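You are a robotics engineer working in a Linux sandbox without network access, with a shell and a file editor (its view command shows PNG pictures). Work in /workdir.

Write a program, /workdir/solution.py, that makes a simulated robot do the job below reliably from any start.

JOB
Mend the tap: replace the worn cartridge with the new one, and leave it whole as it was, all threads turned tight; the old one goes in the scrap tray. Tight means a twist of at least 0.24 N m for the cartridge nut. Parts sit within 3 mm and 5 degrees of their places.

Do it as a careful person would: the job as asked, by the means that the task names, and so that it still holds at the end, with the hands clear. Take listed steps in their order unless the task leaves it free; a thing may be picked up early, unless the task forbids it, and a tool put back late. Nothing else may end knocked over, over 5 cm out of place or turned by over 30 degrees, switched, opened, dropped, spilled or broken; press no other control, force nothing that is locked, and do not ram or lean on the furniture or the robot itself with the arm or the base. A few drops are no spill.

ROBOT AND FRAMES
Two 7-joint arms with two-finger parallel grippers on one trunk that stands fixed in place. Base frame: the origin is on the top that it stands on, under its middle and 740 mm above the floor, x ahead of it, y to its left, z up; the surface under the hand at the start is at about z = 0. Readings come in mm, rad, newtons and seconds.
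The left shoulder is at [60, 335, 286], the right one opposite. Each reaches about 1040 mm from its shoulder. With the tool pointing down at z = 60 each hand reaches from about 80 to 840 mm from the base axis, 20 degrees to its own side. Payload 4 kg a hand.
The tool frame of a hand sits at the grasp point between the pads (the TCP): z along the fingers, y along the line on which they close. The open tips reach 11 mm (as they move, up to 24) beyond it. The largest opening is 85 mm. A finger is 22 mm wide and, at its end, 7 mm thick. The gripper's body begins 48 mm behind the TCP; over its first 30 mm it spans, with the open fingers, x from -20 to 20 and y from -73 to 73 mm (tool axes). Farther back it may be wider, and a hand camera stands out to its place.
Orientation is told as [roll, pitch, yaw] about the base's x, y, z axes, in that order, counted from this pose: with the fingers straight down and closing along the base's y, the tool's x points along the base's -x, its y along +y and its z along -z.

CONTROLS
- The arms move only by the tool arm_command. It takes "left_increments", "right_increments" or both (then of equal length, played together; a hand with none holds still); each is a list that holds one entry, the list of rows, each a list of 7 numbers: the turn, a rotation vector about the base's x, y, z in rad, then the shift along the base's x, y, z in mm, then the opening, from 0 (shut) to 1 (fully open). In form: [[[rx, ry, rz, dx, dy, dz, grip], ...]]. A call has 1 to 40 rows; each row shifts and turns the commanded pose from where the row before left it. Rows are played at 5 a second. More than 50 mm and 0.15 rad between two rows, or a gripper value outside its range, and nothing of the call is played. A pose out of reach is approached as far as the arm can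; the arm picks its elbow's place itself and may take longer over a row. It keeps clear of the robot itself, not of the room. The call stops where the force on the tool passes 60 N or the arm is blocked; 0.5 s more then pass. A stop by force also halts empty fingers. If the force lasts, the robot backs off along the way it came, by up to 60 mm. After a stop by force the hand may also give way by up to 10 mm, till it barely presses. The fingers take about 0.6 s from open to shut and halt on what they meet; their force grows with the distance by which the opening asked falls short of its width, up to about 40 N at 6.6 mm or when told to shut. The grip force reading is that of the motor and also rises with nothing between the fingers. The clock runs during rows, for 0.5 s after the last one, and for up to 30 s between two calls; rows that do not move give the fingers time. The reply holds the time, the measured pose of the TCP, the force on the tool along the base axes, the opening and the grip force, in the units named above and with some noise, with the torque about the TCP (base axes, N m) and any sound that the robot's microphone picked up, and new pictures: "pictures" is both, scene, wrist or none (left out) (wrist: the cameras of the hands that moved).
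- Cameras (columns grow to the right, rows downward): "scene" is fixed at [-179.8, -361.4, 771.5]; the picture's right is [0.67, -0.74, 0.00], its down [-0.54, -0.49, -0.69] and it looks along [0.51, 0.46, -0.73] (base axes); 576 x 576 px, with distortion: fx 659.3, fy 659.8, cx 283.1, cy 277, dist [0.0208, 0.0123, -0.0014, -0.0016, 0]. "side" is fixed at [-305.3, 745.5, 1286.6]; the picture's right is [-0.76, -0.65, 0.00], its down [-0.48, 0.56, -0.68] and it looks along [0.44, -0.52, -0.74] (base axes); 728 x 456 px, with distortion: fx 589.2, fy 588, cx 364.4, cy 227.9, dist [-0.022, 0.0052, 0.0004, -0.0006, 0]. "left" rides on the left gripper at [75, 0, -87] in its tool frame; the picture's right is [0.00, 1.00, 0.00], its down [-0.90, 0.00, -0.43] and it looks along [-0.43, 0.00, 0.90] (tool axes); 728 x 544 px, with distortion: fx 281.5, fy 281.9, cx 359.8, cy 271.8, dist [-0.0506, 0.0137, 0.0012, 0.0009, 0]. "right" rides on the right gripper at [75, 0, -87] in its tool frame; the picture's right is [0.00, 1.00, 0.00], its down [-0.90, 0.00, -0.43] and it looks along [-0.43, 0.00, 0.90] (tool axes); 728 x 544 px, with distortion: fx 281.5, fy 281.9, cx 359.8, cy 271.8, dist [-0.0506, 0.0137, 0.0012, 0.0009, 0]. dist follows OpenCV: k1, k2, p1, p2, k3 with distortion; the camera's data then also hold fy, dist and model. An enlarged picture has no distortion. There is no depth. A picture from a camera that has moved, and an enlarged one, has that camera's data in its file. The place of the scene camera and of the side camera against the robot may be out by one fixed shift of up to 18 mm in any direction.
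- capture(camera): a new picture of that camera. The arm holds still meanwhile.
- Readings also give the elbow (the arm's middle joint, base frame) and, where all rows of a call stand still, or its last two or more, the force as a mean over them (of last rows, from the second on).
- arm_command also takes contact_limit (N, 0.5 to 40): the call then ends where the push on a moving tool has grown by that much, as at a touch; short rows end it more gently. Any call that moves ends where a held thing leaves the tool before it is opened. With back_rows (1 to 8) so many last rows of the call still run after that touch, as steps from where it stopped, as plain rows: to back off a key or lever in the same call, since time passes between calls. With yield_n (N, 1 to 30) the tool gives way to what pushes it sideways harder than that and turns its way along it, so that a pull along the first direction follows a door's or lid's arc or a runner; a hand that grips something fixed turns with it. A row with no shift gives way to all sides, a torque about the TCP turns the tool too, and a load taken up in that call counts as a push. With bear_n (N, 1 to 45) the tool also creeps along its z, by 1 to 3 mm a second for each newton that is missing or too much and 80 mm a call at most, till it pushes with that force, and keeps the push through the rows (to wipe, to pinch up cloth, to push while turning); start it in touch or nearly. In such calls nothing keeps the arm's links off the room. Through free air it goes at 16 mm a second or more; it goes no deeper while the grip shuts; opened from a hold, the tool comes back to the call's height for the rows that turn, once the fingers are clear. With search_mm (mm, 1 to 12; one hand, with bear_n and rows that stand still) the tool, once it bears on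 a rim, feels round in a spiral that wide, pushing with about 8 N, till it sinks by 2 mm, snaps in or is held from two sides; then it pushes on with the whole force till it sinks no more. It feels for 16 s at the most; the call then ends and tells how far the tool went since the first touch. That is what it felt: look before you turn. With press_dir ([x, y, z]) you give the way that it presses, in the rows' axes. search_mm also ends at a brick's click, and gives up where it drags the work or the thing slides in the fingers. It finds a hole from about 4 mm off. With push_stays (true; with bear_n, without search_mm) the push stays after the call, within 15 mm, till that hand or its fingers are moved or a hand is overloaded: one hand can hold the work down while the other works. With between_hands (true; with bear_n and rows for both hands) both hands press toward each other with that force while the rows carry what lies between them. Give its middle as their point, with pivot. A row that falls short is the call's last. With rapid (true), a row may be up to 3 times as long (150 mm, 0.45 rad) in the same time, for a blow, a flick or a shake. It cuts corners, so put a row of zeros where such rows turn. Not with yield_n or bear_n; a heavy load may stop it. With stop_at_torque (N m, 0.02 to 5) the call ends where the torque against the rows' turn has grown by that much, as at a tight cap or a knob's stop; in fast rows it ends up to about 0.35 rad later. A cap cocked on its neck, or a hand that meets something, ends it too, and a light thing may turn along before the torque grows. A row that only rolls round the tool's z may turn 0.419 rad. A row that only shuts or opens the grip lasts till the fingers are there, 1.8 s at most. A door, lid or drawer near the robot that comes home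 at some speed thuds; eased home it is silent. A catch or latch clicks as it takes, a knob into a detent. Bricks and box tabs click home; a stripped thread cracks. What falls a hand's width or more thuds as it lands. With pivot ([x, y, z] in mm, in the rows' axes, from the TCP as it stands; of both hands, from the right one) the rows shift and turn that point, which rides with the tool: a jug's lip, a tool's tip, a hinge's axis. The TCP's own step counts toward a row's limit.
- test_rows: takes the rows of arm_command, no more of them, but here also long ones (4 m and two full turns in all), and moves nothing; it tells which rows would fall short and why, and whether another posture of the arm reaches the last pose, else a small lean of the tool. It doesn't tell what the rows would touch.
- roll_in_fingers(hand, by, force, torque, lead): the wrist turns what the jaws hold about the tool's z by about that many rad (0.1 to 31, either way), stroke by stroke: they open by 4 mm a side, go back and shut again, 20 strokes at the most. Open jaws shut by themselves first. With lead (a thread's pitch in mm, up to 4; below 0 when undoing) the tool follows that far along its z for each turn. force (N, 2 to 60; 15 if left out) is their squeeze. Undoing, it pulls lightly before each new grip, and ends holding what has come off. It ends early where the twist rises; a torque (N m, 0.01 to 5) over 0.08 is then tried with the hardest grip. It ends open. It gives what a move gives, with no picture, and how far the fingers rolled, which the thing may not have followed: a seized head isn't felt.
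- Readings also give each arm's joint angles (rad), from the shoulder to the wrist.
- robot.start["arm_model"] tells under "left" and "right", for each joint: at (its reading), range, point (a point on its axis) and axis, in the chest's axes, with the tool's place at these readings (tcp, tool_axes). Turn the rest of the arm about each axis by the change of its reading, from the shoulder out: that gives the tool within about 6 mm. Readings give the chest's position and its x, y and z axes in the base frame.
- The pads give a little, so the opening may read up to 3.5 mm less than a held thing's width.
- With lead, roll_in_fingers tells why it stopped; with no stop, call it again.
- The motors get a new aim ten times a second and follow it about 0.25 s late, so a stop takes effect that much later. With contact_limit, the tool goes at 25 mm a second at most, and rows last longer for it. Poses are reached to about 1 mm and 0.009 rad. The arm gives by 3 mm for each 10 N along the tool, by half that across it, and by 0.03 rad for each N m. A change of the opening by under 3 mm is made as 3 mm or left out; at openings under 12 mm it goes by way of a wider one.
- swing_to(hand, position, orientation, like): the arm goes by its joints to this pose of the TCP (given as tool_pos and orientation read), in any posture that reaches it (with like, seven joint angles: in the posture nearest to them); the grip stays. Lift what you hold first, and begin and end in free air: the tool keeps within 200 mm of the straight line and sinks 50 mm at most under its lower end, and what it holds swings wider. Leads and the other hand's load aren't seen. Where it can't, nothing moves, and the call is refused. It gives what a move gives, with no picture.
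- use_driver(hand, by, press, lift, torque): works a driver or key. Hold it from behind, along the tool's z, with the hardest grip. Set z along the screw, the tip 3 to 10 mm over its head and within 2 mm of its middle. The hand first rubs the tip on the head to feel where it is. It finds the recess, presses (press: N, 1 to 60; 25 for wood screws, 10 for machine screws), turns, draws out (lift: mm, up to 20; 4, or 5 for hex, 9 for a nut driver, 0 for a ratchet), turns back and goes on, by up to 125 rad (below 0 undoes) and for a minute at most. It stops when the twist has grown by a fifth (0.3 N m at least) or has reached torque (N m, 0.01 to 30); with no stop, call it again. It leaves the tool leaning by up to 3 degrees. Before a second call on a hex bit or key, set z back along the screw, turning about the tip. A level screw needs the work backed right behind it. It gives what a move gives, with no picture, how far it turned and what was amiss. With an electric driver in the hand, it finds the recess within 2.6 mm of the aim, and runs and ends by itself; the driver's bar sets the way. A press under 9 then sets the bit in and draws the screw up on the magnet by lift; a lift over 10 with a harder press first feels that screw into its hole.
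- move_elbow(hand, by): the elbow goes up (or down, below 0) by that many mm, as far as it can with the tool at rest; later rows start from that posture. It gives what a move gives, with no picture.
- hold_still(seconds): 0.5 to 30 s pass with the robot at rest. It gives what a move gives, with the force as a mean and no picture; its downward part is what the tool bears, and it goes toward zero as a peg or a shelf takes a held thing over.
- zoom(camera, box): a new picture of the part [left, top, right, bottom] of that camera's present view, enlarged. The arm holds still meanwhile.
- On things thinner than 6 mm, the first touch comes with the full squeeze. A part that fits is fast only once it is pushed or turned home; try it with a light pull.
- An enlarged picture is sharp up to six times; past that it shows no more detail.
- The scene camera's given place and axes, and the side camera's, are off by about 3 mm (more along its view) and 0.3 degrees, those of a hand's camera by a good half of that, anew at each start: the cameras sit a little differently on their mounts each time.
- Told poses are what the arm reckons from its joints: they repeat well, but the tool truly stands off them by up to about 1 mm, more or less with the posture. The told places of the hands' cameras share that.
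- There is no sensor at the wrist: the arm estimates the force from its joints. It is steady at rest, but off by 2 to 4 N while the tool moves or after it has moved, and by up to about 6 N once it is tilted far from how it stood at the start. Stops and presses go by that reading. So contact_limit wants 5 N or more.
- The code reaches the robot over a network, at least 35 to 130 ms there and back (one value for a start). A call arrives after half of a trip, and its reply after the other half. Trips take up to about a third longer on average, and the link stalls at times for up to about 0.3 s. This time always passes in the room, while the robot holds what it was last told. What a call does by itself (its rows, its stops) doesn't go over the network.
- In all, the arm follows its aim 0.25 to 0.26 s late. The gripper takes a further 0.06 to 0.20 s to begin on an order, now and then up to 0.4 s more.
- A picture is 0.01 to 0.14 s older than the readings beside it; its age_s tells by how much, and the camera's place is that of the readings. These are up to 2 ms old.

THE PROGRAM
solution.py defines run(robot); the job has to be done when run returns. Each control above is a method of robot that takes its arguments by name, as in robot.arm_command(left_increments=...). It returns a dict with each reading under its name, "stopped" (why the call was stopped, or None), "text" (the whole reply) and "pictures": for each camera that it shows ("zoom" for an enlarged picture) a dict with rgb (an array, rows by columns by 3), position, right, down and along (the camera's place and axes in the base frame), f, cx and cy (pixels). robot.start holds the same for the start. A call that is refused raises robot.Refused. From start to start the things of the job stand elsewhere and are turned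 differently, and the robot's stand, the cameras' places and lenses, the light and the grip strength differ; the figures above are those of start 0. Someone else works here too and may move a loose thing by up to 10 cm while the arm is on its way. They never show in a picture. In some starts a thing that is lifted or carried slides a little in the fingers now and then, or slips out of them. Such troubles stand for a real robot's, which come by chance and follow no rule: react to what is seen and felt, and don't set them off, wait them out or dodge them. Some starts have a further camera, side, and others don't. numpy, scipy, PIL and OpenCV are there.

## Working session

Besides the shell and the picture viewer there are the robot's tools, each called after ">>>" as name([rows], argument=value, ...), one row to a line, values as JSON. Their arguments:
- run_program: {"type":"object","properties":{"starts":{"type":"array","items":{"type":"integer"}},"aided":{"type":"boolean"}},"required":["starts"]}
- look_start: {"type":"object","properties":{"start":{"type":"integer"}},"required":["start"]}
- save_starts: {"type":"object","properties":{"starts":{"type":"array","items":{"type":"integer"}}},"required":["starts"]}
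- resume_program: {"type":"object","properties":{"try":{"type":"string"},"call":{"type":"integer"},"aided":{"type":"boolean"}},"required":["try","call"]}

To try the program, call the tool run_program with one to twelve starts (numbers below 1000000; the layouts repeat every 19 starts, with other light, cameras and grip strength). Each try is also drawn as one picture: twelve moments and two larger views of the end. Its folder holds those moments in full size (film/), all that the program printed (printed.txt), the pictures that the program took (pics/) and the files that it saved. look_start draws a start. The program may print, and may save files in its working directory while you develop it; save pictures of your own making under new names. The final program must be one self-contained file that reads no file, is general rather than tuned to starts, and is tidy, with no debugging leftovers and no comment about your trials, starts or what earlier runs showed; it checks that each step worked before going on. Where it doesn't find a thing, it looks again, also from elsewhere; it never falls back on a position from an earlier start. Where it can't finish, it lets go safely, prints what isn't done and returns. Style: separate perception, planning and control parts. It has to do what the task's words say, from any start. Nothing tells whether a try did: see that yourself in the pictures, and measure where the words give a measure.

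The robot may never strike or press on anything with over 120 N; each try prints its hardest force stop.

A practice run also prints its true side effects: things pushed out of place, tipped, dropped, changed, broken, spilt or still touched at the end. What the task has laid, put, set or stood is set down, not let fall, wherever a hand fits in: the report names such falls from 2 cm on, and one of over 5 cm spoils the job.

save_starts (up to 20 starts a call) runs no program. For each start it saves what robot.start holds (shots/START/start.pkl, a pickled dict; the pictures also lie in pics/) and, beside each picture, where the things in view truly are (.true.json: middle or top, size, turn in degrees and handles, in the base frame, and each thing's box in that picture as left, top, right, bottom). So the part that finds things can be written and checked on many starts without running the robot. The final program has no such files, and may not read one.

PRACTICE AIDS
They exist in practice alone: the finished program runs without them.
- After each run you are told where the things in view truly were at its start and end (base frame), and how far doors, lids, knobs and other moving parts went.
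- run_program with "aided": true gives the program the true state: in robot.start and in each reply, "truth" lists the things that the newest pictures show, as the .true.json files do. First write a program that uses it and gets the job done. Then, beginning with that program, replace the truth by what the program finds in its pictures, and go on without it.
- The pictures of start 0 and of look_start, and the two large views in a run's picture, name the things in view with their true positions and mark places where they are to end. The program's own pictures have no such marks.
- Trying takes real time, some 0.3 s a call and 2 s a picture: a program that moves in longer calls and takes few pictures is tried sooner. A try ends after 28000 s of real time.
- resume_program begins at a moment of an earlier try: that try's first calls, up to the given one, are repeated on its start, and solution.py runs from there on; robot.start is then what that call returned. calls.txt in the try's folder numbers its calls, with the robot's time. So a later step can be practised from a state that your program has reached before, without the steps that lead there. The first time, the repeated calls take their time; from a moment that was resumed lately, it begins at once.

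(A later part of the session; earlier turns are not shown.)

>>> run_program(starts=[154,155,156,157,158,159,160])

```text
start 154: the program ran to its end; ended at 658 s after 432 calls; force stops 0; side effects: none; picture: runs/068_start154/film.png
truly, at the start (base frame, mm): new cartridge middle [555.0, -47.0, 34.0], turned 108.0 degrees; dome cover middle [320.0, 120.0, 134.0], turned -90.0 degrees; tap lever middle [289.0, 120.0, 160.0], turned -90.0 degrees; scrap top [188.0, -75.0, 4.0], turned -111.0 degrees; scrap tray middle [188.0, -75.0, 15.0], turned -111.0 degrees
truly, at the end (base frame, mm): new cartridge middle [320.0, 120.0, 121.0], turned -90.0 degrees; dome cover middle [320.0, 120.0, 134.0], turned -53.0 degrees; tap lever middle [289.0, 121.0, 160.0], turned -91.0 degrees; worn cartridge middle [187.0, -73.0, 38.0], turned -62.0 degrees; scrap top [188.0, -75.0, 4.0], turned -111.0 degrees; scrap tray middle [188.0, -75.0, 15.0], turned -111.0 degrees; leaflet middle [650.0, 306.0, 133.0], turned -85.0 degrees
Trying again: the worn cartridge has slipped out of the fingers.
Trying again: the cartridge nut is not where it was.
Trying again: the dome cover has slipped out of the fingers.
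The tap is mended.

start 155: the program ran to its end; ended at 499 s after 323 calls; force stops 0; side effects: none; picture: runs/068_start155/film.png
truly, at the start (base frame, mm): new cartridge middle [441.0, -275.0, 34.0], turned 19.0 degrees; dome cover middle [354.0, -184.0, 134.0], turned -45.0 degrees; tap lever middle [331.0, -206.0, 160.0], turned -45.0 degrees; scrap top [264.0, -486.0, 4.0], turned -63.0 degrees; leaflet middle [390.0, 123.0, 133.0], turned -31.0 degrees; scrap tray middle [264.0, -486.0, 15.0], turned -63.0 degrees
truly, at the end (base frame, mm): new cartridge middle [354.0, -184.0, 121.0], turned -45.0 degrees; dome cover middle [354.0, -184.0, 134.0], turned -44.0 degrees; tap lever middle [331.0, -206.0, 160.0], turned -46.0 degrees; worn cartridge middle [264.0, -489.0, 38.0], turned -150.0 degrees; scrap top [264.0, -486.0, 4.0], turned -63.0 degrees; leaflet middle [390.0, 123.0, 133.0], turned -31.0 degrees; scrap tray middle [264.0, -486.0, 15.0], turned -63.0 degrees
The tap is mended.

start 156: the program ran to its end; ended at 624 s after 400 calls; force stops 0; side effects: none; picture: runs/068_start156/film.png
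truly, at the start (base frame, mm): new cartridge middle [499.0, -266.0, 34.0], turned 74.0 degrees; dome cover middle [270.0, -30.0, 134.0], turned -90.0 degrees; tap lever middle [239.0, -30.0, 160.0], turned -90.0 degrees; scrap top [53.0, -142.0, 4.0], turned -105.0 degrees; leaflet middle [582.0, 164.0, 133.0], turned -79.0 degrees; pine offcut middle [610.0, -390.0, 10.0], turned -91.0 degrees
truly, at the end (base frame, mm): new cartridge middle [270.0, -30.0, 121.0], turned -90.0 degrees; dome cover middle [270.0, -30.0, 134.0], turned 144.0 degrees; tap lever middle [239.0, -29.0, 160.0], turned -92.0 degrees; worn cartridge middle [53.0, -138.0, 38.0], turned -58.0 degrees; scrap top [53.0, -142.0, 4.0], turned -105.0 degrees; scrap tray middle [53.0, -142.0, 15.0], turned -105.0 degrees; leaflet middle [582.0, 164.0, 133.0], turned -79.0 degrees
Trying again: the views of the lever's dots disagree.
Trying again: the dome cover has slipped out of the fingers.
Trying again: the dome cover has slipped out of the fingers.
The tap is mended.

start 157: the program ran to its end; ended at 477 s after 325 calls; force stops 0; side effects: none; picture: runs/068_start157/film.png
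truly, at the start (base frame, mm): new cartridge middle [339.0, -117.0, 34.0], turned 54.0 degrees; dome cover middle [320.0, 20.0, 134.0], turned -90.0 degrees; tap lever middle [289.0, 20.0, 160.0], turned -90.0 degrees; scrap top [149.0, -21.0, 4.0], turned -72.0 degrees; leaflet middle [575.0, 222.0, 133.0], turned -98.0 degrees
truly, at the end (base frame, mm): new cartridge middle [320.0, 19.0, 121.0], turned -91.0 degrees; dome cover middle [320.0, 20.0, 134.0], turned -90.0 degrees; tap lever middle [289.0, 20.0, 160.0], turned -90.0 degrees; worn cartridge middle [148.0, -23.0, 38.0], turned -119.0 degrees; scrap top [149.0, -21.0, 4.0], turned -72.0 degrees; scrap tray middle [149.0, -21.0, 15.0], turned -72.0 degrees; leaflet middle [575.0, 222.0, 133.0], turned -98.0 degrees
The tap is mended.

start 158: the program ran to its end; ended at 486 s after 326 calls; force stops 0; side effects: none; picture: runs/068_start158/film.png
truly, at the start (base frame, mm): new cartridge middle [272.0, -8.0, 34.0], turned -170.0 degrees; dome cover middle [320.0, 120.0, 134.0], turned -90.0 degrees; tap lever middle [289.0, 120.0, 160.0], turned -90.0 degrees; scrap top [194.0, -139.0, 4.0], turned -63.0 degrees; leaflet middle [563.0, 340.0, 133.0], turned -83.0 degrees
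truly, at the end (base frame, mm): new cartridge middle [320.0, 120.0, 121.0], turned -91.0 degrees; dome cover middle [320.0, 120.0, 134.0], turned -91.0 degrees; tap lever middle [289.0, 120.0, 160.0], turned -90.0 degrees; worn cartridge middle [195.0, -141.0, 38.0], turned -104.0 degrees; scrap top [194.0, -139.0, 4.0], turned -63.0 degrees; leaflet middle [563.0, 340.0, 133.0], turned -83.0 degrees; scrap tray middle [194.0, -139.0, 15.0], turned -63.0 degrees
The tap is mended.

start 159: the program ran to its end; ended at 482 s after 325 calls; force stops 0; side effects: none; picture: runs/068_start159/film.png
truly, at the start (base frame, mm): new cartridge middle [526.0, -124.0, 34.0], turned 44.0 degrees; dome cover middle [320.0, 120.0, 134.0], turned -90.0 degrees; tap lever middle [289.0, 120.0, 160.0], turned -90.0 degrees; scrap top [163.0, -150.0, 4.0], turned -78.0 degrees; leaflet middle [624.0, 337.0, 133.0], turned -102.0 degrees; scrap tray middle [163.0, -150.0, 15.0], turned -78.0 degrees
truly, at the end (base frame, mm): new cartridge middle [320.0, 120.0, 121.0], turned -93.0 degrees; cartridge nut middle [320.0, 120.0, 130.0], turned -114.0 degrees; dome cover middle [320.0, 120.0, 134.0], turned -91.0 degrees; tap lever middle [289.0, 120.0, 160.0], turned -91.0 degrees; worn cartridge middle [164.0, -152.0, 38.0], turned -119.0 degrees; scrap top [163.0, -150.0, 4.0], turned -78.0 degrees; scrap tray middle [163.0, -150.0, 15.0], turned -78.0 degrees; leaflet middle [624.0, 337.0, 133.0], turned -102.0 degrees
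The tap is mended.

start 160: the program ran to its end; ended at 578 s after 376 calls; force stops 0; side effects: none; picture: runs/068_start160/film.png
truly, at the start (base frame, mm): new cartridge middle [250.0, -147.0, 17.0], turned -138.0 degrees; dome cover middle [240.0, 71.0, 134.0], turned -135.0 degrees; tap lever middle [218.0, 93.0, 160.0], turned -135.0 degrees; scrap top [84.0, 164.0, 4.0], turned -114.0 degrees; leaflet middle [623.0, -31.0, 133.0], turned -141.0 degrees
truly, at the end (base frame, mm): new cartridge middle [240.0, 71.0, 121.0], turned -134.0 degrees; dome cover middle [240.0, 71.0, 134.0], turned -135.0 degrees; tap lever middle [218.0, 93.0, 160.0], turned -134.0 degrees; worn cartridge middle [83.0, 165.0, 38.0], turned -116.0 degrees; scrap top [84.0, 164.0, 4.0], turned -114.0 degrees; scrap tray middle [84.0, 164.0, 15.0], turned -114.0 degrees; leaflet middle [623.0, -31.0, 133.0], turned -141.0 degrees
Trying again: the new cartridge has slipped out of the fingers.
The tap is mended.
```

View /workdir/runs/068_start156/film.png

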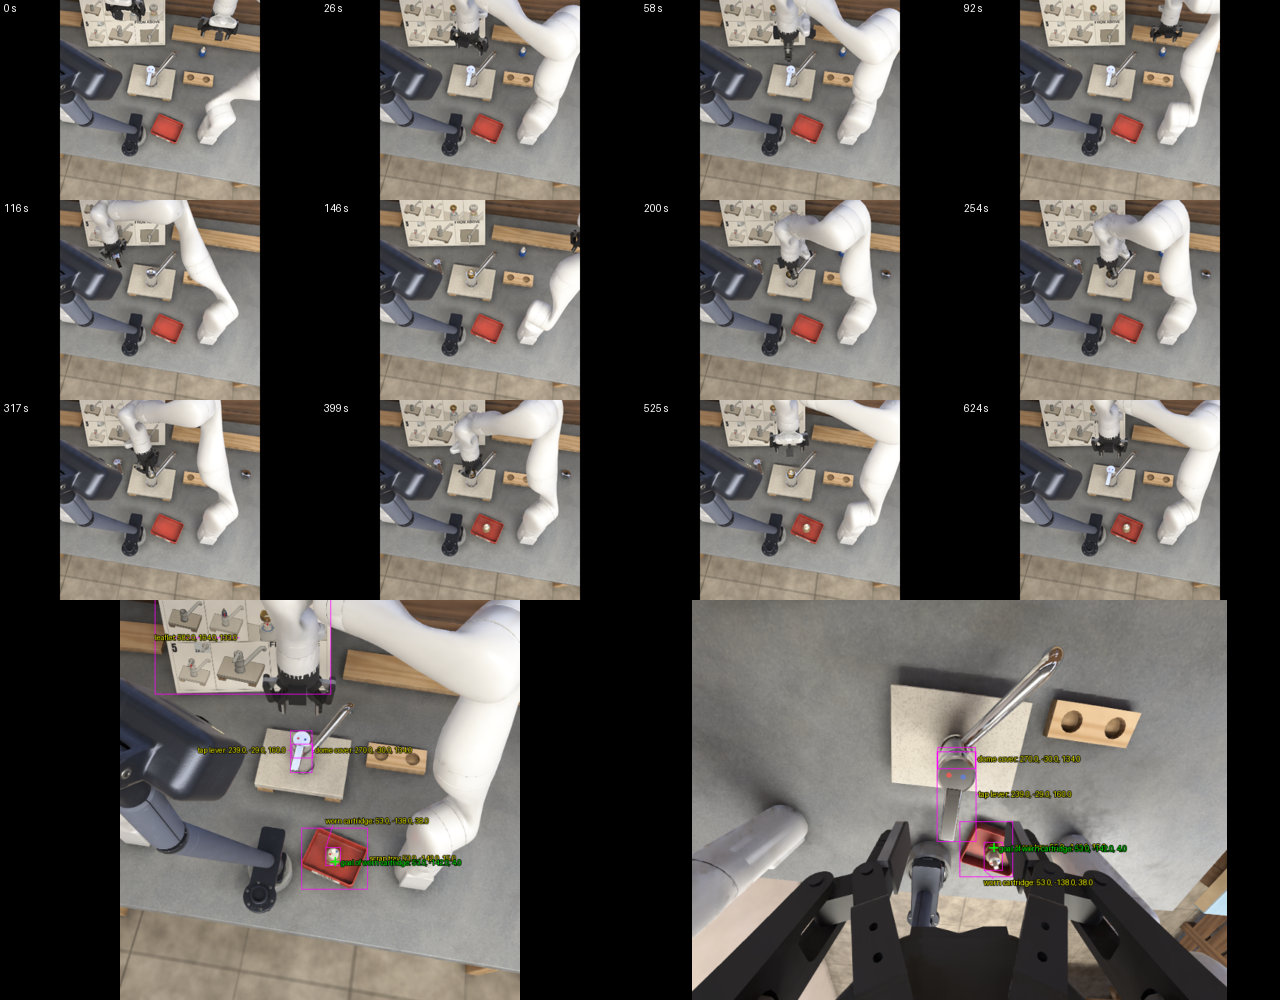

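```bash
cd /workdir; cmp solution.py runs/068_start160/solution.py && echo same; sed -n 1,6p runs/068_start156/calls.txt | cut -c1-300; grep -n "torque" runs/068_start156/calls.txt | cut -c1-330 | tail -8
```

```text
same
1 4.2 s arm_command
2 4.3 s capture
3 4.5 s test_rows
4 7.7 s arm_command
5 7.7 s capture
6 8.0 s capture
```

```bash
cd /workdir && sed -n 1,520p solution.py
```

```text
"""Mend a mixer tap: swap its worn cartridge for the new one.

The lever, the dome cover and the cartridge nut come off and are stood on the table, the
worn cartridge goes to the scrap tray, and the tap is built up again round the new one.
"""
import contextlib
import functools
import itertools
import re
from collections import namedtuple

import cv2
import numpy as np
from scipy.optimize import least_squares
from scipy.spatial.transform import Rotation

# ======================================================================================
# Geometry: poses are 4 x 4 matrices in mm; solids know their distance field and edges
# ======================================================================================

EX, EY, EZ = np.eye(3)
DOWN = np.diag([-1.0, 1.0, -1.0])


def pose(at=(0, 0, 0), axes=None):
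    T = np.eye(4)
    T[:3, 3] = at
    if axes is not None:
        T[:3, :3] = axes
    return T


def turn(axis, angle):
    return Rotation.from_rotvec(np.asarray(axis, float) * angle).as_matrix()


def upright(at, yaw=0.0):
    return pose(at, turn(EZ, yaw))


def hand_down(at, yaw=0.0):
    return pose(at, turn(EZ, yaw) @ DOWN)


def inverse(T):
    return pose(-T[:3, :3].T @ T[:3, 3], T[:3, :3].T)


def carry(T, points):
    return np.asarray(points, float) @ T[:3, :3].T + T[:3, 3]


def shifted(T, by):
    return pose(T[:3, 3] + by, T[:3, :3])


def raised(T, by):
    return shifted(T, by * EZ)


def rotation_between(A, B):
    """The rotation vector, in base axes, that takes pose A's axes to pose B's."""
    return Rotation.from_matrix(B[:3, :3] @ A[:3, :3].T).as_rotvec()


def yaw_of(T):
    """The heading of a part or a hand, read from its y axis."""
    return np.arctan2(-T[0, 1], T[1, 1])


def tilt_of(T):
    return np.arccos(np.clip(T[2, 2], -1, 1))


def apart(A, B):
    """The distance and the angle between two poses."""
    return norm(B[:3, 3] - A[:3, 3]), norm(rotation_between(A, B))


def alike(A, B, distance, angle):
    return norm(B[:3, 3] - A[:3, 3]) < distance and norm(rotation_between(A, B)) < angle


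def nudged(T, pivot, shift, rotation):
    """The pose turned by a rotation vector about a point, and shifted."""
    R = turn(rotation, 1)
    return pose(pivot + shift + R @ (T[:3, 3] - pivot), R @ T[:3, :3])


def wrap(angle, period=2 * np.pi):
    return (angle + period / 2) % period - period / 2


def norm(v):
    return np.sqrt(np.einsum("...i,...i", v, v))


def unit(v):
    return v / np.maximum(norm(v), 1e-9)[..., None]


def lattice(*ticks):
    return np.stack(np.meshgrid(*ticks, indexing="ij"), -1).reshape(-1, len(ticks))


def ticks_within(reach, step):
    return np.arange(-int(reach / step), int(reach / step) + 1) * float(step)


def spaced(a, b, step):
    """Points between a and b, at the middles of equal pieces."""
    a, b = np.asarray(a, float), np.asarray(b, float)
    n = max(2, int(norm(b - a) / step))
    return a + (b - a) * ((np.arange(n) + 0.5) / n)[:, None]


@functools.lru_cache(maxsize=4096)
def segment_edge(a, b, step):
    points = spaced(a, b, step)
    return np.hstack([points, np.tile(unit(np.subtract(b, a, dtype=float)), (len(points), 1))])


@functools.lru_cache(maxsize=4096)
def circle_edge(radius, z, step):
    a = np.linspace(0, 2 * np.pi, max(8, int(2 * np.pi * radius / step)), endpoint=False)
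    c, s = np.cos(a), np.sin(a)
    return np.stack([radius * c, radius * s, z + 0 * a, -s, c, 0 * a], 1)


def outside(gaps):
    """The distance to a solid that is the overlap of mutually square slabs."""
    return norm(np.maximum(gaps, 0)) + np.minimum(gaps.max(-1), 0)


def stretch_within(normals, offsets, starts, ways):
    """From where to where, between 0 and 1, the lines start + t * way run inside all planes."""
    closing = ways @ normals.T + 1e-9
    t = (offsets - 0.2 - starts @ normals.T) / closing
    return np.maximum(np.where(closing < 0, t, 0).max(1), 0), np.minimum(np.where(closing > 0, t, 1).min(1), 1)


class Solid:
    """A piece of a shape, placed by `frame` in its owner."""

    def __init__(self, frame=None):
        self.frame = pose() if frame is None else frame
        self.to_own = inverse(self.frame)

    def distance(self, points):
        return self.own_distance(carry(self.to_own, points))

    def blocks(self, starts, ends):
        """Which of the lines from start to end pass through the solid."""
        return self.own_blocks(carry(self.to_own, starts), (ends - starts) @ self.frame[:3, :3])

    def edges(self, eye, step):
        """Rows of point and direction on the creases, and on the outline seen from eye."""
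        rows = np.vstack(self.own_edges(carry(self.to_own, eye), step))
        return np.hstack([carry(self.frame, rows[:, :3]), rows[:, 3:] @ self.frame[:3, :3].T])

    def skin(self, step):
        return carry(self.frame, self.own_skin(step))


class Box(Solid):
    NORMALS = np.vstack([np.eye(3), -np.eye(3)])

    def __init__(self, low, high, frame=None):
        super().__init__(frame)
        self.low, self.high = np.minimum(low, high) * 1.0, np.maximum(low, high) * 1.0
        corners = list(itertools.product(*zip(self.low, self.high)))
        self.creases = [(a, b) for a, b in itertools.combinations(corners, 2)
                        if np.count_nonzero(np.subtract(a, b)) == 1]

    def own_distance(self, p):
        return outside(np.maximum(self.low - p, p - self.high))

    def own_blocks(self, starts, ways):
        enter, leave = stretch_within(self.NORMALS, np.r_[self.high, -self.low], starts, ways)
        return enter < leave

    def own_edges(self, eye, step):
        return [segment_edge(a, b, step) for a, b in self.creases]

    def own_skin(self, step):
        grid = lattice(*(np.linspace(a, b, int(np.ceil((b - a) / step)) + 1)
                         for a, b in zip(self.low, self.high)))
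        return grid[self.own_distance(grid) > -1e-6]


class Lathe(Solid):
    """A solid of revolution about z; `profile` lists (radius, z) anticlockwise round its section."""

    def __init__(self, profile, frame=None):
        super().__init__(frame)
        a = np.array(profile, float)
        b = np.roll(a, -1, 0)
        sharp = np.sum(unit(b - a) * unit(a - np.roll(a, 1, 0)), 1) < 0.93
        self.rims = a[sharp & (a[:, 0] > 0)]
        faces = (a[:, 0] > 0) | (b[:, 0] > 0)
        self.feet, self.runs = a[faces], (b - a)[faces] + (0, 1e-4)

    def own_distance(self, p):
        r = np.hypot(p[..., 0], p[..., 1])[..., None] - self.feet[:, 0]
        z = p[..., 2:] - self.feet[:, 1]
        dr, dz = self.runs.T
        share = np.clip((r * dr + z * dz) / (dr * dr + dz * dz), 0, 1)
        crossings = np.sum((z / dz >= 0) & (z / dz < 1) & (r < z / dz * dr), -1)
        return np.hypot(r - share * dr, z - share * dz).min(-1) * (1 - 2 * (crossings % 2))

    def own_blocks(self, starts, ways):
        dr, dz = self.runs.T
        share, climb = (starts[:, 2:] - self.feet[:, 1]) / dz, ways[:, 2:] / dz
        radius, growth = self.feet[:, 0] + share * dr, climb * dr
        p, w = starts[:, :2], ways[:, :2]
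        a = np.sum(w * w, 1)[:, None] - growth ** 2 + 1e-9
        b = np.sum(p * w, 1)[:, None] - radius * growth
        square = b * b - a * (np.sum(p * p, 1)[:, None] - radius ** 2)
        t = (-b + np.array([1, -1])[:, None, None] * np.sqrt(np.abs(square))) / a
        on_face = (square > 0) & (np.abs(share + t * climb - 0.5) <= 0.5)
        return np.any(on_face & (t > 1.2 / norm(ways)[:, None]) & (t < 1), (0, 2))

    def own_edges(self, eye, step):
        rows = [circle_edge(r, z, step) for r, z in self.rims]
        reach, bearing = np.hypot(eye[0], eye[1]), np.arctan2(eye[1], eye[0])
        for (r, z), (dr, dz) in zip(self.feet, self.runs):
            cosine = (r + (eye[2] - z) * dr / dz) / (reach + 1e-9)
            if dz > 4 and abs(cosine) < 0.7:
                for a in bearing + np.arccos(cosine) * np.array([-1, 1]):
                    way = np.array([np.cos(a), np.sin(a)])
                    rows.append(segment_edge((*(r * way), z), (*((r + dr) * way), z + dz), step))
        return rows

    def own_skin(self, step):
        rims = [foot + run * share for foot, run in zip(self.feet, self.runs)
                for share in np.linspace(0, 1, int(norm(run) / step) + 1, endpoint=False)]
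        return np.vstack([circle_edge(r, z, step)[:, :3] for r, z in rims if r > 0])


class Hexagon(Solid):
    """A bored hexagonal prism along z with two of its flats square to y."""

    def __init__(self, across, z0, z1, bore):
        super().__init__()
        self.z0, self.z1, self.bore = z0, z1, bore
        a = np.arange(7) * np.pi / 3
        self.corners = np.stack([np.cos(a), np.sin(a)], 1) * across / np.sqrt(3)
        self.normals = np.vstack([np.stack([-np.sin(a[:6]), np.cos(a[:6]), np.zeros(6)], 1), EZ, -EZ])
        self.offsets = np.r_[[across / 2] * 6, z1, -z0]

    def own_distance(self, p):
        gaps = p @ self.normals.T - self.offsets
        d = outside(np.stack([gaps[..., :6].max(-1), gaps[..., 6:].max(-1)], -1))
        return np.maximum(d, self.bore - norm(p[..., :2]))

    def own_blocks(self, starts, ways):
        enter, leave = stretch_within(self.normals, self.offsets, starts, ways)
        widest = np.maximum(*(norm((starts + t[:, None] * ways)[:, :2]) for t in (enter, leave)))
        return (enter < leave) & (widest > self.bore + 0.2)

    def own_edges(self, eye, step):
        rows = [circle_edge(self.bore, self.z1, step)]
        for a, b in zip(self.corners, self.corners[1:]):
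            rows += [segment_edge((*a, z), (*b, z), step) for z in (self.z0, self.z1)]
            rows.append(segment_edge((*a, self.z0), (*a, self.z1), step))
        return rows

    def own_skin(self, step):
        corners = [(*c, z) for c in self.corners[:6] for z in (self.z0, self.z1)]
        return np.vstack([corners, np.vstack(self.own_edges(None, step))[:, :3]])


def rod(a, b, radius):
    along, length = unit(np.subtract(b, a, dtype=float)), norm(np.subtract(b, a))
    across = unit(np.cross(along, EZ if abs(along[2]) < 0.9 else EX))
    frame = pose(a, np.stack([across, np.cross(along, across), along], 1))
    return Lathe([(0, 0), (radius, 0), (radius, length), (0, length)], frame)


class Shape:
    """A union of solids. `marks` are painted circles, as (centre, radius), square to z."""

    def __init__(self, solids, marks=()):
        self.solids, self.marks = solids, marks
        self.skin = np.vstack([s.skin(7.0) for s in solids])
        low, high = self.skin.min(0), self.skin.max(0)
        self.middle, self.size = (low + high) / 2, high - low
        self.radius = norm(self.skin - self.middle).max()
        self.pivot = self.middle[2] * EZ

    def distance(self, points):
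        return np.min([s.distance(points) for s in self.solids], 0)

    def blocks(self, starts, ends):
        return np.any([s.blocks(starts, ends) for s in self.solids], 0)

    def edges(self, eye, step):
        marks = [circle_edge(radius, 0, step) + np.r_[centre, 0, 0, 0] for centre, radius in self.marks]
        return np.vstack([s.edges(eye, step) for s in self.solids] + marks)


# ======================================================================================
# The things of the job. The tap's frame lies on the table under its axis; the lever
# points along -x and the red dots lie toward +y. A seated part has the same axes.
# ======================================================================================

# A way to hold a part: the pads' middle lies `height` up its axis, the fingertips reach
# `bite` beyond that, and the jaws close across `width` at one of the `spins`.
Grip = namedtuple("Grip", "height bite width spins cost")
FACETS = np.radians(np.arange(7.5, 360, 15))
FLATS = np.radians(np.arange(0, 360, 60))
STEM = 9
DOT_SPACING = 16


class Part(Shape):
    """A loose part. `seat` is the height of its foot in the tap, `period` the turn after
    which its outline repeats, and `dots` the (height, radius) of its red and blue dot."""

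    def __init__(self, name, solids, seat, grips, period, dots=None):
        self.dots = None if dots is None else np.array([(0, s * DOT_SPACING / 2, dots[0]) for s in (1, -1)])
        super().__init__(solids, [] if dots is None else [(centre, dots[1]) for centre in self.dots])
        self.name, self.seat, self.grips, self.period = name, seat, grips, period


def cartridge(name):
    solids = [Lathe([(0, 4), (17.5, 4), (17.5, 34.7), (16.5, 35.7), (12, 35.7), (12, 51.4), (11.1, 52.3), (0, 52.3)]),
              Box((-STEM / 2, -STEM / 2, 52.3), (STEM / 2, STEM / 2, 68.3))]
    square = np.arange(4) * np.pi / 2
    grips = [Grip(61, 6.5, STEM, square, 0.2), Grip(65, 5, STEM, square, 0.6),
             Grip(46, 5, 24, FACETS, 0.0), Grip(49, 4, 24, FACETS, 0.5),
             Grip(22, 8, 35, FACETS, 0.1), Grip(31, 5, 35, FACETS, 0.5), Grip(11, 5, 35, FACETS, 0.5)]
    part = Part(name, solids, 87, grips, np.pi / 2, (52.4, 2.6))
    part.skin = np.vstack([part.skin, circle_edge(14, 0, 7)[:, :3]])  # the pegs under its base
    return part


LEVER = Part("lever",
             [Lathe([(0, 0), (22.5, 0), (22.5, 20.9), (19.4, 24), (0, 24)]),
              Box((-68.2, -9, -7), (0, 9, 0), pose((-16.1, 0, 23.9), turn(EY, np.radians(6))))],
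             144, [Grip(12, 7, 45, FACETS[[0, 11, 12, 23]], 0), Grip(12, 7, 45, FACETS, 0.3)], 2 * np.pi, (24.5, 3))
LEVER_DOTS_Z = 169  # over the table, on the whole tap
LEVER_RESTS = np.radians([(0, 0), (176, 0), (90, 99.3), (90, -99.3)])  # its tilt and spin on level ground
DOME = Part("dome cover",
            [Lathe([(21.5, 0), (24, 0), (23.9, 12.1), (22.55, 16.85), (9.45, 18.55), (9.45, 15.55), (20.5, 14)])],
            125.2, [Grip(9, 5, 47.7, FACETS, 0)], 0)
NUT = Part("cartridge nut",
           [Hexagon(34.1, 5.6, 16.3, 12.45), Lathe([(12.45, 0), (17.4, 0), (17.4, 6.5), (12.45, 6.5)])],
           122, [Grip(11, 4.8, 34.1, FLATS, 0), Grip(11, 4.8, 39.4, FLATS + np.pi / 6, 0.7)], np.pi / 3)
NEW = cartridge("new cartridge")
WORN = cartridge("worn cartridge")

SLAB = Shape([Box((-70, -110, 18), (90, 110, 38))])
BODY = Shape([Lathe([(0, 38), (24, 38), (24, 124.2), (23.2, 125), (19.5, 125), (18, 123.5), (18, 87), (0, 87)])])
SPOUT = Shape([rod((20, 0, 67), (160, 0, 128.5), 8.5), rod((163, 0, 136), (170, 0, 96), 11)])
BLOCK = Shape([Box((-30, -75, 0), (30, 75, 20))])
TRAY_FLOOR = 4
TRAY_WALLS = Shape([Box((-65, s * 47, 0), (65, s * 50, 30)) for s in (-1, 1)]
                   + [Box((s * 62, -50, 0), (s * 65, 50, 30)) for s in (-1, 1)])
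TRAY = Shape([Box((-65, -50, 0), (65, 50, TRAY_FLOOR)), *TRAY_WALLS.solids])
TOPS = (SLAB, 38), (BLOCK, 20), (TRAY, TRAY_FLOOR)
LEAFLET_FACE = Box((-210, 0, 0), (210, 12, 297), pose(axes=turn(EX, -0.48)))
LEAFLET = Shape([LEAFLET_FACE, Box((-210, 105, 0), (210, 150, 190))])
THREAD_PITCH = 1.0
THREAD_TURNS = 3
BOARD_HEIGHT = 20

# The robot's own fixed parts, in the base frame, and its hands.
TRUNK = Shape([rod((0, 0, 0), (0, 0, 75), 48), Box((-112, -36, 72), (72, 36, 100)),
               rod((0, 0, 95), (-130, 0, 560), 22)])
ARM_FEET = [Shape([rod((60, y, 0), (60, y, 345), 55)]) for y in (330, -330)]
WIDEST = 85


def tip_reach(opening):
    """How far the fingertips reach beyond the TCP: they swing on links as the jaws move."""
    return np.sqrt(57.5 ** 2 - (opening / 2 - 5.7) ** 2) - 33.2


@functools.lru_cache(maxsize=None)
def gripper(opening):
    """The hand's shape in the tool frame, in two pieces: the fingertips and the rest."""
    tip, half = tip_reach(opening), opening / 2
    crank = 0.8 * (1 - opening / WIDEST) - 0.13
    knuckle = np.array([30.6 + 31.8 * np.cos(crank), -83.5 + 31.8 * np.sin(crank)])
    inner, outer = np.array([half + 7.5, tip - 44.5]), np.array([half + 25.5, tip - 51])

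    def link(a, b, width, side):
        angle = np.arctan2(-side * (b[0] - a[0]), b[1] - a[1])
        frame = pose((0, side * a[0], a[1]), turn(EX, angle))
        return Box((-width, -6, -5), (width, 6, norm(b - a) + 5), frame)

    tips, rest = [], [Box((-20, -40, -80), (20, 40, -48)), rod((0, 0, -135), (0, 0, -76), 42),
                      rod((0, 0, -350), (0, 0, -135), 48),
                      Box((55, -16, -135), (89, 16, -81)), Box((40, -46, -190), (85, 46, -140)),
                      Box((-54, -25, -150), (-35, 25, -88))]
    for side in (-1, 1):
        tips += [Box((-11, side * half, tip - 37.5), (11, side * (half + 7), tip)),
                 Box((-11, side * (half + 7), tip - 40), (11, side * (half + 15), tip - 6))]
        rest += [link(inner, outer, 14, side), link(outer, knuckle, 14, side),
                 link(np.array([13.2, -77.5]), inner, 19.5, side),
                 link(np.array([30.6, -83.5]), knuckle, 14, side)]
    return Shape(tips), Shape(rest)


OTHER_HAND = Shape([solid for piece in gripper(WIDEST) for solid in piece.solids])


# ======================================================================================
# Perception: pictures
# ======================================================================================

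MOUNT = pose((75, 0, -87), np.array([[0, -0.9025, -0.4307], [1, 0, 0], [0, -0.4307, 0.9025]]))


class Camera:
    """A pinhole camera with lens distortion, at the place that a picture tells.
    `slant` is how it truly sits on its mount."""

    def __init__(self, picture, slant):
        axes = np.stack([picture[k] for k in ("right", "down", "along")], 1)
        self.told = pose(picture["position"], Rotation.from_matrix(axes).as_matrix())
        self.height, self.width = picture["rgb"].shape[:2]
        self.f = picture["f"]
        self.matrix = np.array([[self.f, 0, picture["cx"]], [0, picture.get("fy", self.f), picture["cy"]],
                                [0, 0, 1]], float)
        self.dist = np.asarray(picture.get("dist", np.zeros(5)), float)
        self.place(self.told @ slant)

    def place(self, T):
        self.eye, self.axes = T[:3, 3], T[:3, :3]

    def project(self, points):
        p = (np.asarray(points, float) - self.eye) @ self.axes
        depth = np.maximum(p[..., 2], 1e-3)
        x, y = np.clip(p[..., 0] / depth, -3, 3), np.clip(p[..., 1] / depth, -3, 3)
        k1, k2, p1, p2 = self.dist[:4]
        r2 = x * x + y * y
        gain = 1 + k1 * r2 + k2 * r2 * r2
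        bent = np.stack([x * gain + 2 * p1 * x * y + p2 * (r2 + 2 * x * x),
                         y * gain + p1 * (r2 + 2 * y * y) + 2 * p2 * x * y], -1)
        return bent * np.diag(self.matrix)[:2] + self.matrix[:2, 2]

    def rays(self, pixels):
        flat = cv2.undistortPoints(np.asarray(pixels, float).reshape(-1, 1, 2), self.matrix, self.dist)[:, 0]
        return unit(np.c_[flat, np.ones(len(flat))]) @ self.axes.T

    def on_level(self, pixels, z):
        rays = self.rays(pixels)
        return self.eye + rays * ((z - self.eye[2]) / np.minimum(rays[:, 2], -1e-3))[:, None]

    def scale(self, point):
        """Pixels per mm at that point."""
        return self.f / np.maximum((point - self.eye) @ self.axes[:, 2], 1.0)

    def shows(self, pixels, margin=2):
        u, v = pixels[..., 0], pixels[..., 1]
        return (u >= margin) & (v >= margin) & (u < self.width - margin) & (v < self.height - margin)

    def box_round(self, point, radius):
        """The part of the picture to enlarge for a ball of that radius."""
        size = np.array([self.width, self.height])
        half = size * np.clip(radius * self.scale(point) / self.height, 1 / 12, 1 / 2)
        middle = np.clip(self.project(point), half, size - half)
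        return [int(round(c)) for c in (*(middle - half), *(middle + half))]


class View(Camera):
    """A picture. `balance` makes the table's colour grey; `opening` is given for a hand's camera."""

    def __init__(self, picture, slant, balance=1.0, opening=None):
        super().__init__(picture, slant)
        self.rgb = (np.asarray(picture["rgb"]) * balance).astype(np.float32)
        self.hand, self.opening = self.told @ inverse(MOUNT), opening
        self.fingers = [] if opening is None else [(s, self.hand) for s in gripper(round(opening))]
        self.blurs = {}

    def blurred(self, sigma):
        sigma = 0.7 * 1.5 ** max(0, round(np.log(sigma / 0.7) / np.log(1.5)))
        if sigma not in self.blurs:
            self.blurs[sigma] = cv2.GaussianBlur(self.rgb, (0, 0), sigma)
        return self.blurs[sigma]

    def tint(self, colour):
        """How strongly each pixel shows the colour, from about 0 for grey to 1."""
        r, g, b = cv2.split(self.blurred(0.7))
        excess = {"red": r - 2 * g + np.minimum(g, b), "blue": b - np.maximum(r, g),
                  "wood": np.minimum(r - b, 3 * (g - b))}[colour]
        return excess / (np.maximum(r, b) + 25)

    def hidden(self, points, things):
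        """Which points lie behind one of the (shape, pose) things or behind the own hand."""
        return screened(points, self.eye, [*things, *self.fingers])

    def silhouette(self, things, margin):
        """A mask of the things' solids, widened by so many pixels."""
        mask = np.zeros((self.height, self.width), np.uint8)
        for shape, T in things:
            for solid in shape.solids:
                points = carry(T, solid.skin(15.0))
                points = points[(points - self.eye) @ self.axes[:, 2] > 15]
                if len(points) > 2:
                    outline = np.clip(self.project(points), -2000, 3000).astype(np.int32)
                    cv2.fillConvexPoly(mask, cv2.convexHull(outline), 1)
        return cv2.dilate(mask, disc(margin)) > 0


def disc(radius):
    return cv2.getStructuringElement(cv2.MORPH_ELLIPSE, (2 * int(radius) + 1,) * 2)


def screened(points, eye, things):
    """Which points the (shape, pose) things hide from the eye."""
    toward = unit(eye - points)
    hidden = np.zeros(len(points), bool)
    for shape, T in things:
        gap = carry(T, shape.middle) - points
        aside = gap - toward * np.maximum(np.sum(gap * toward, 1), 0)[:, None]
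        live = np.flatnonzero((norm(aside) < shape.radius) & ~hidden)
        if len(live):
```

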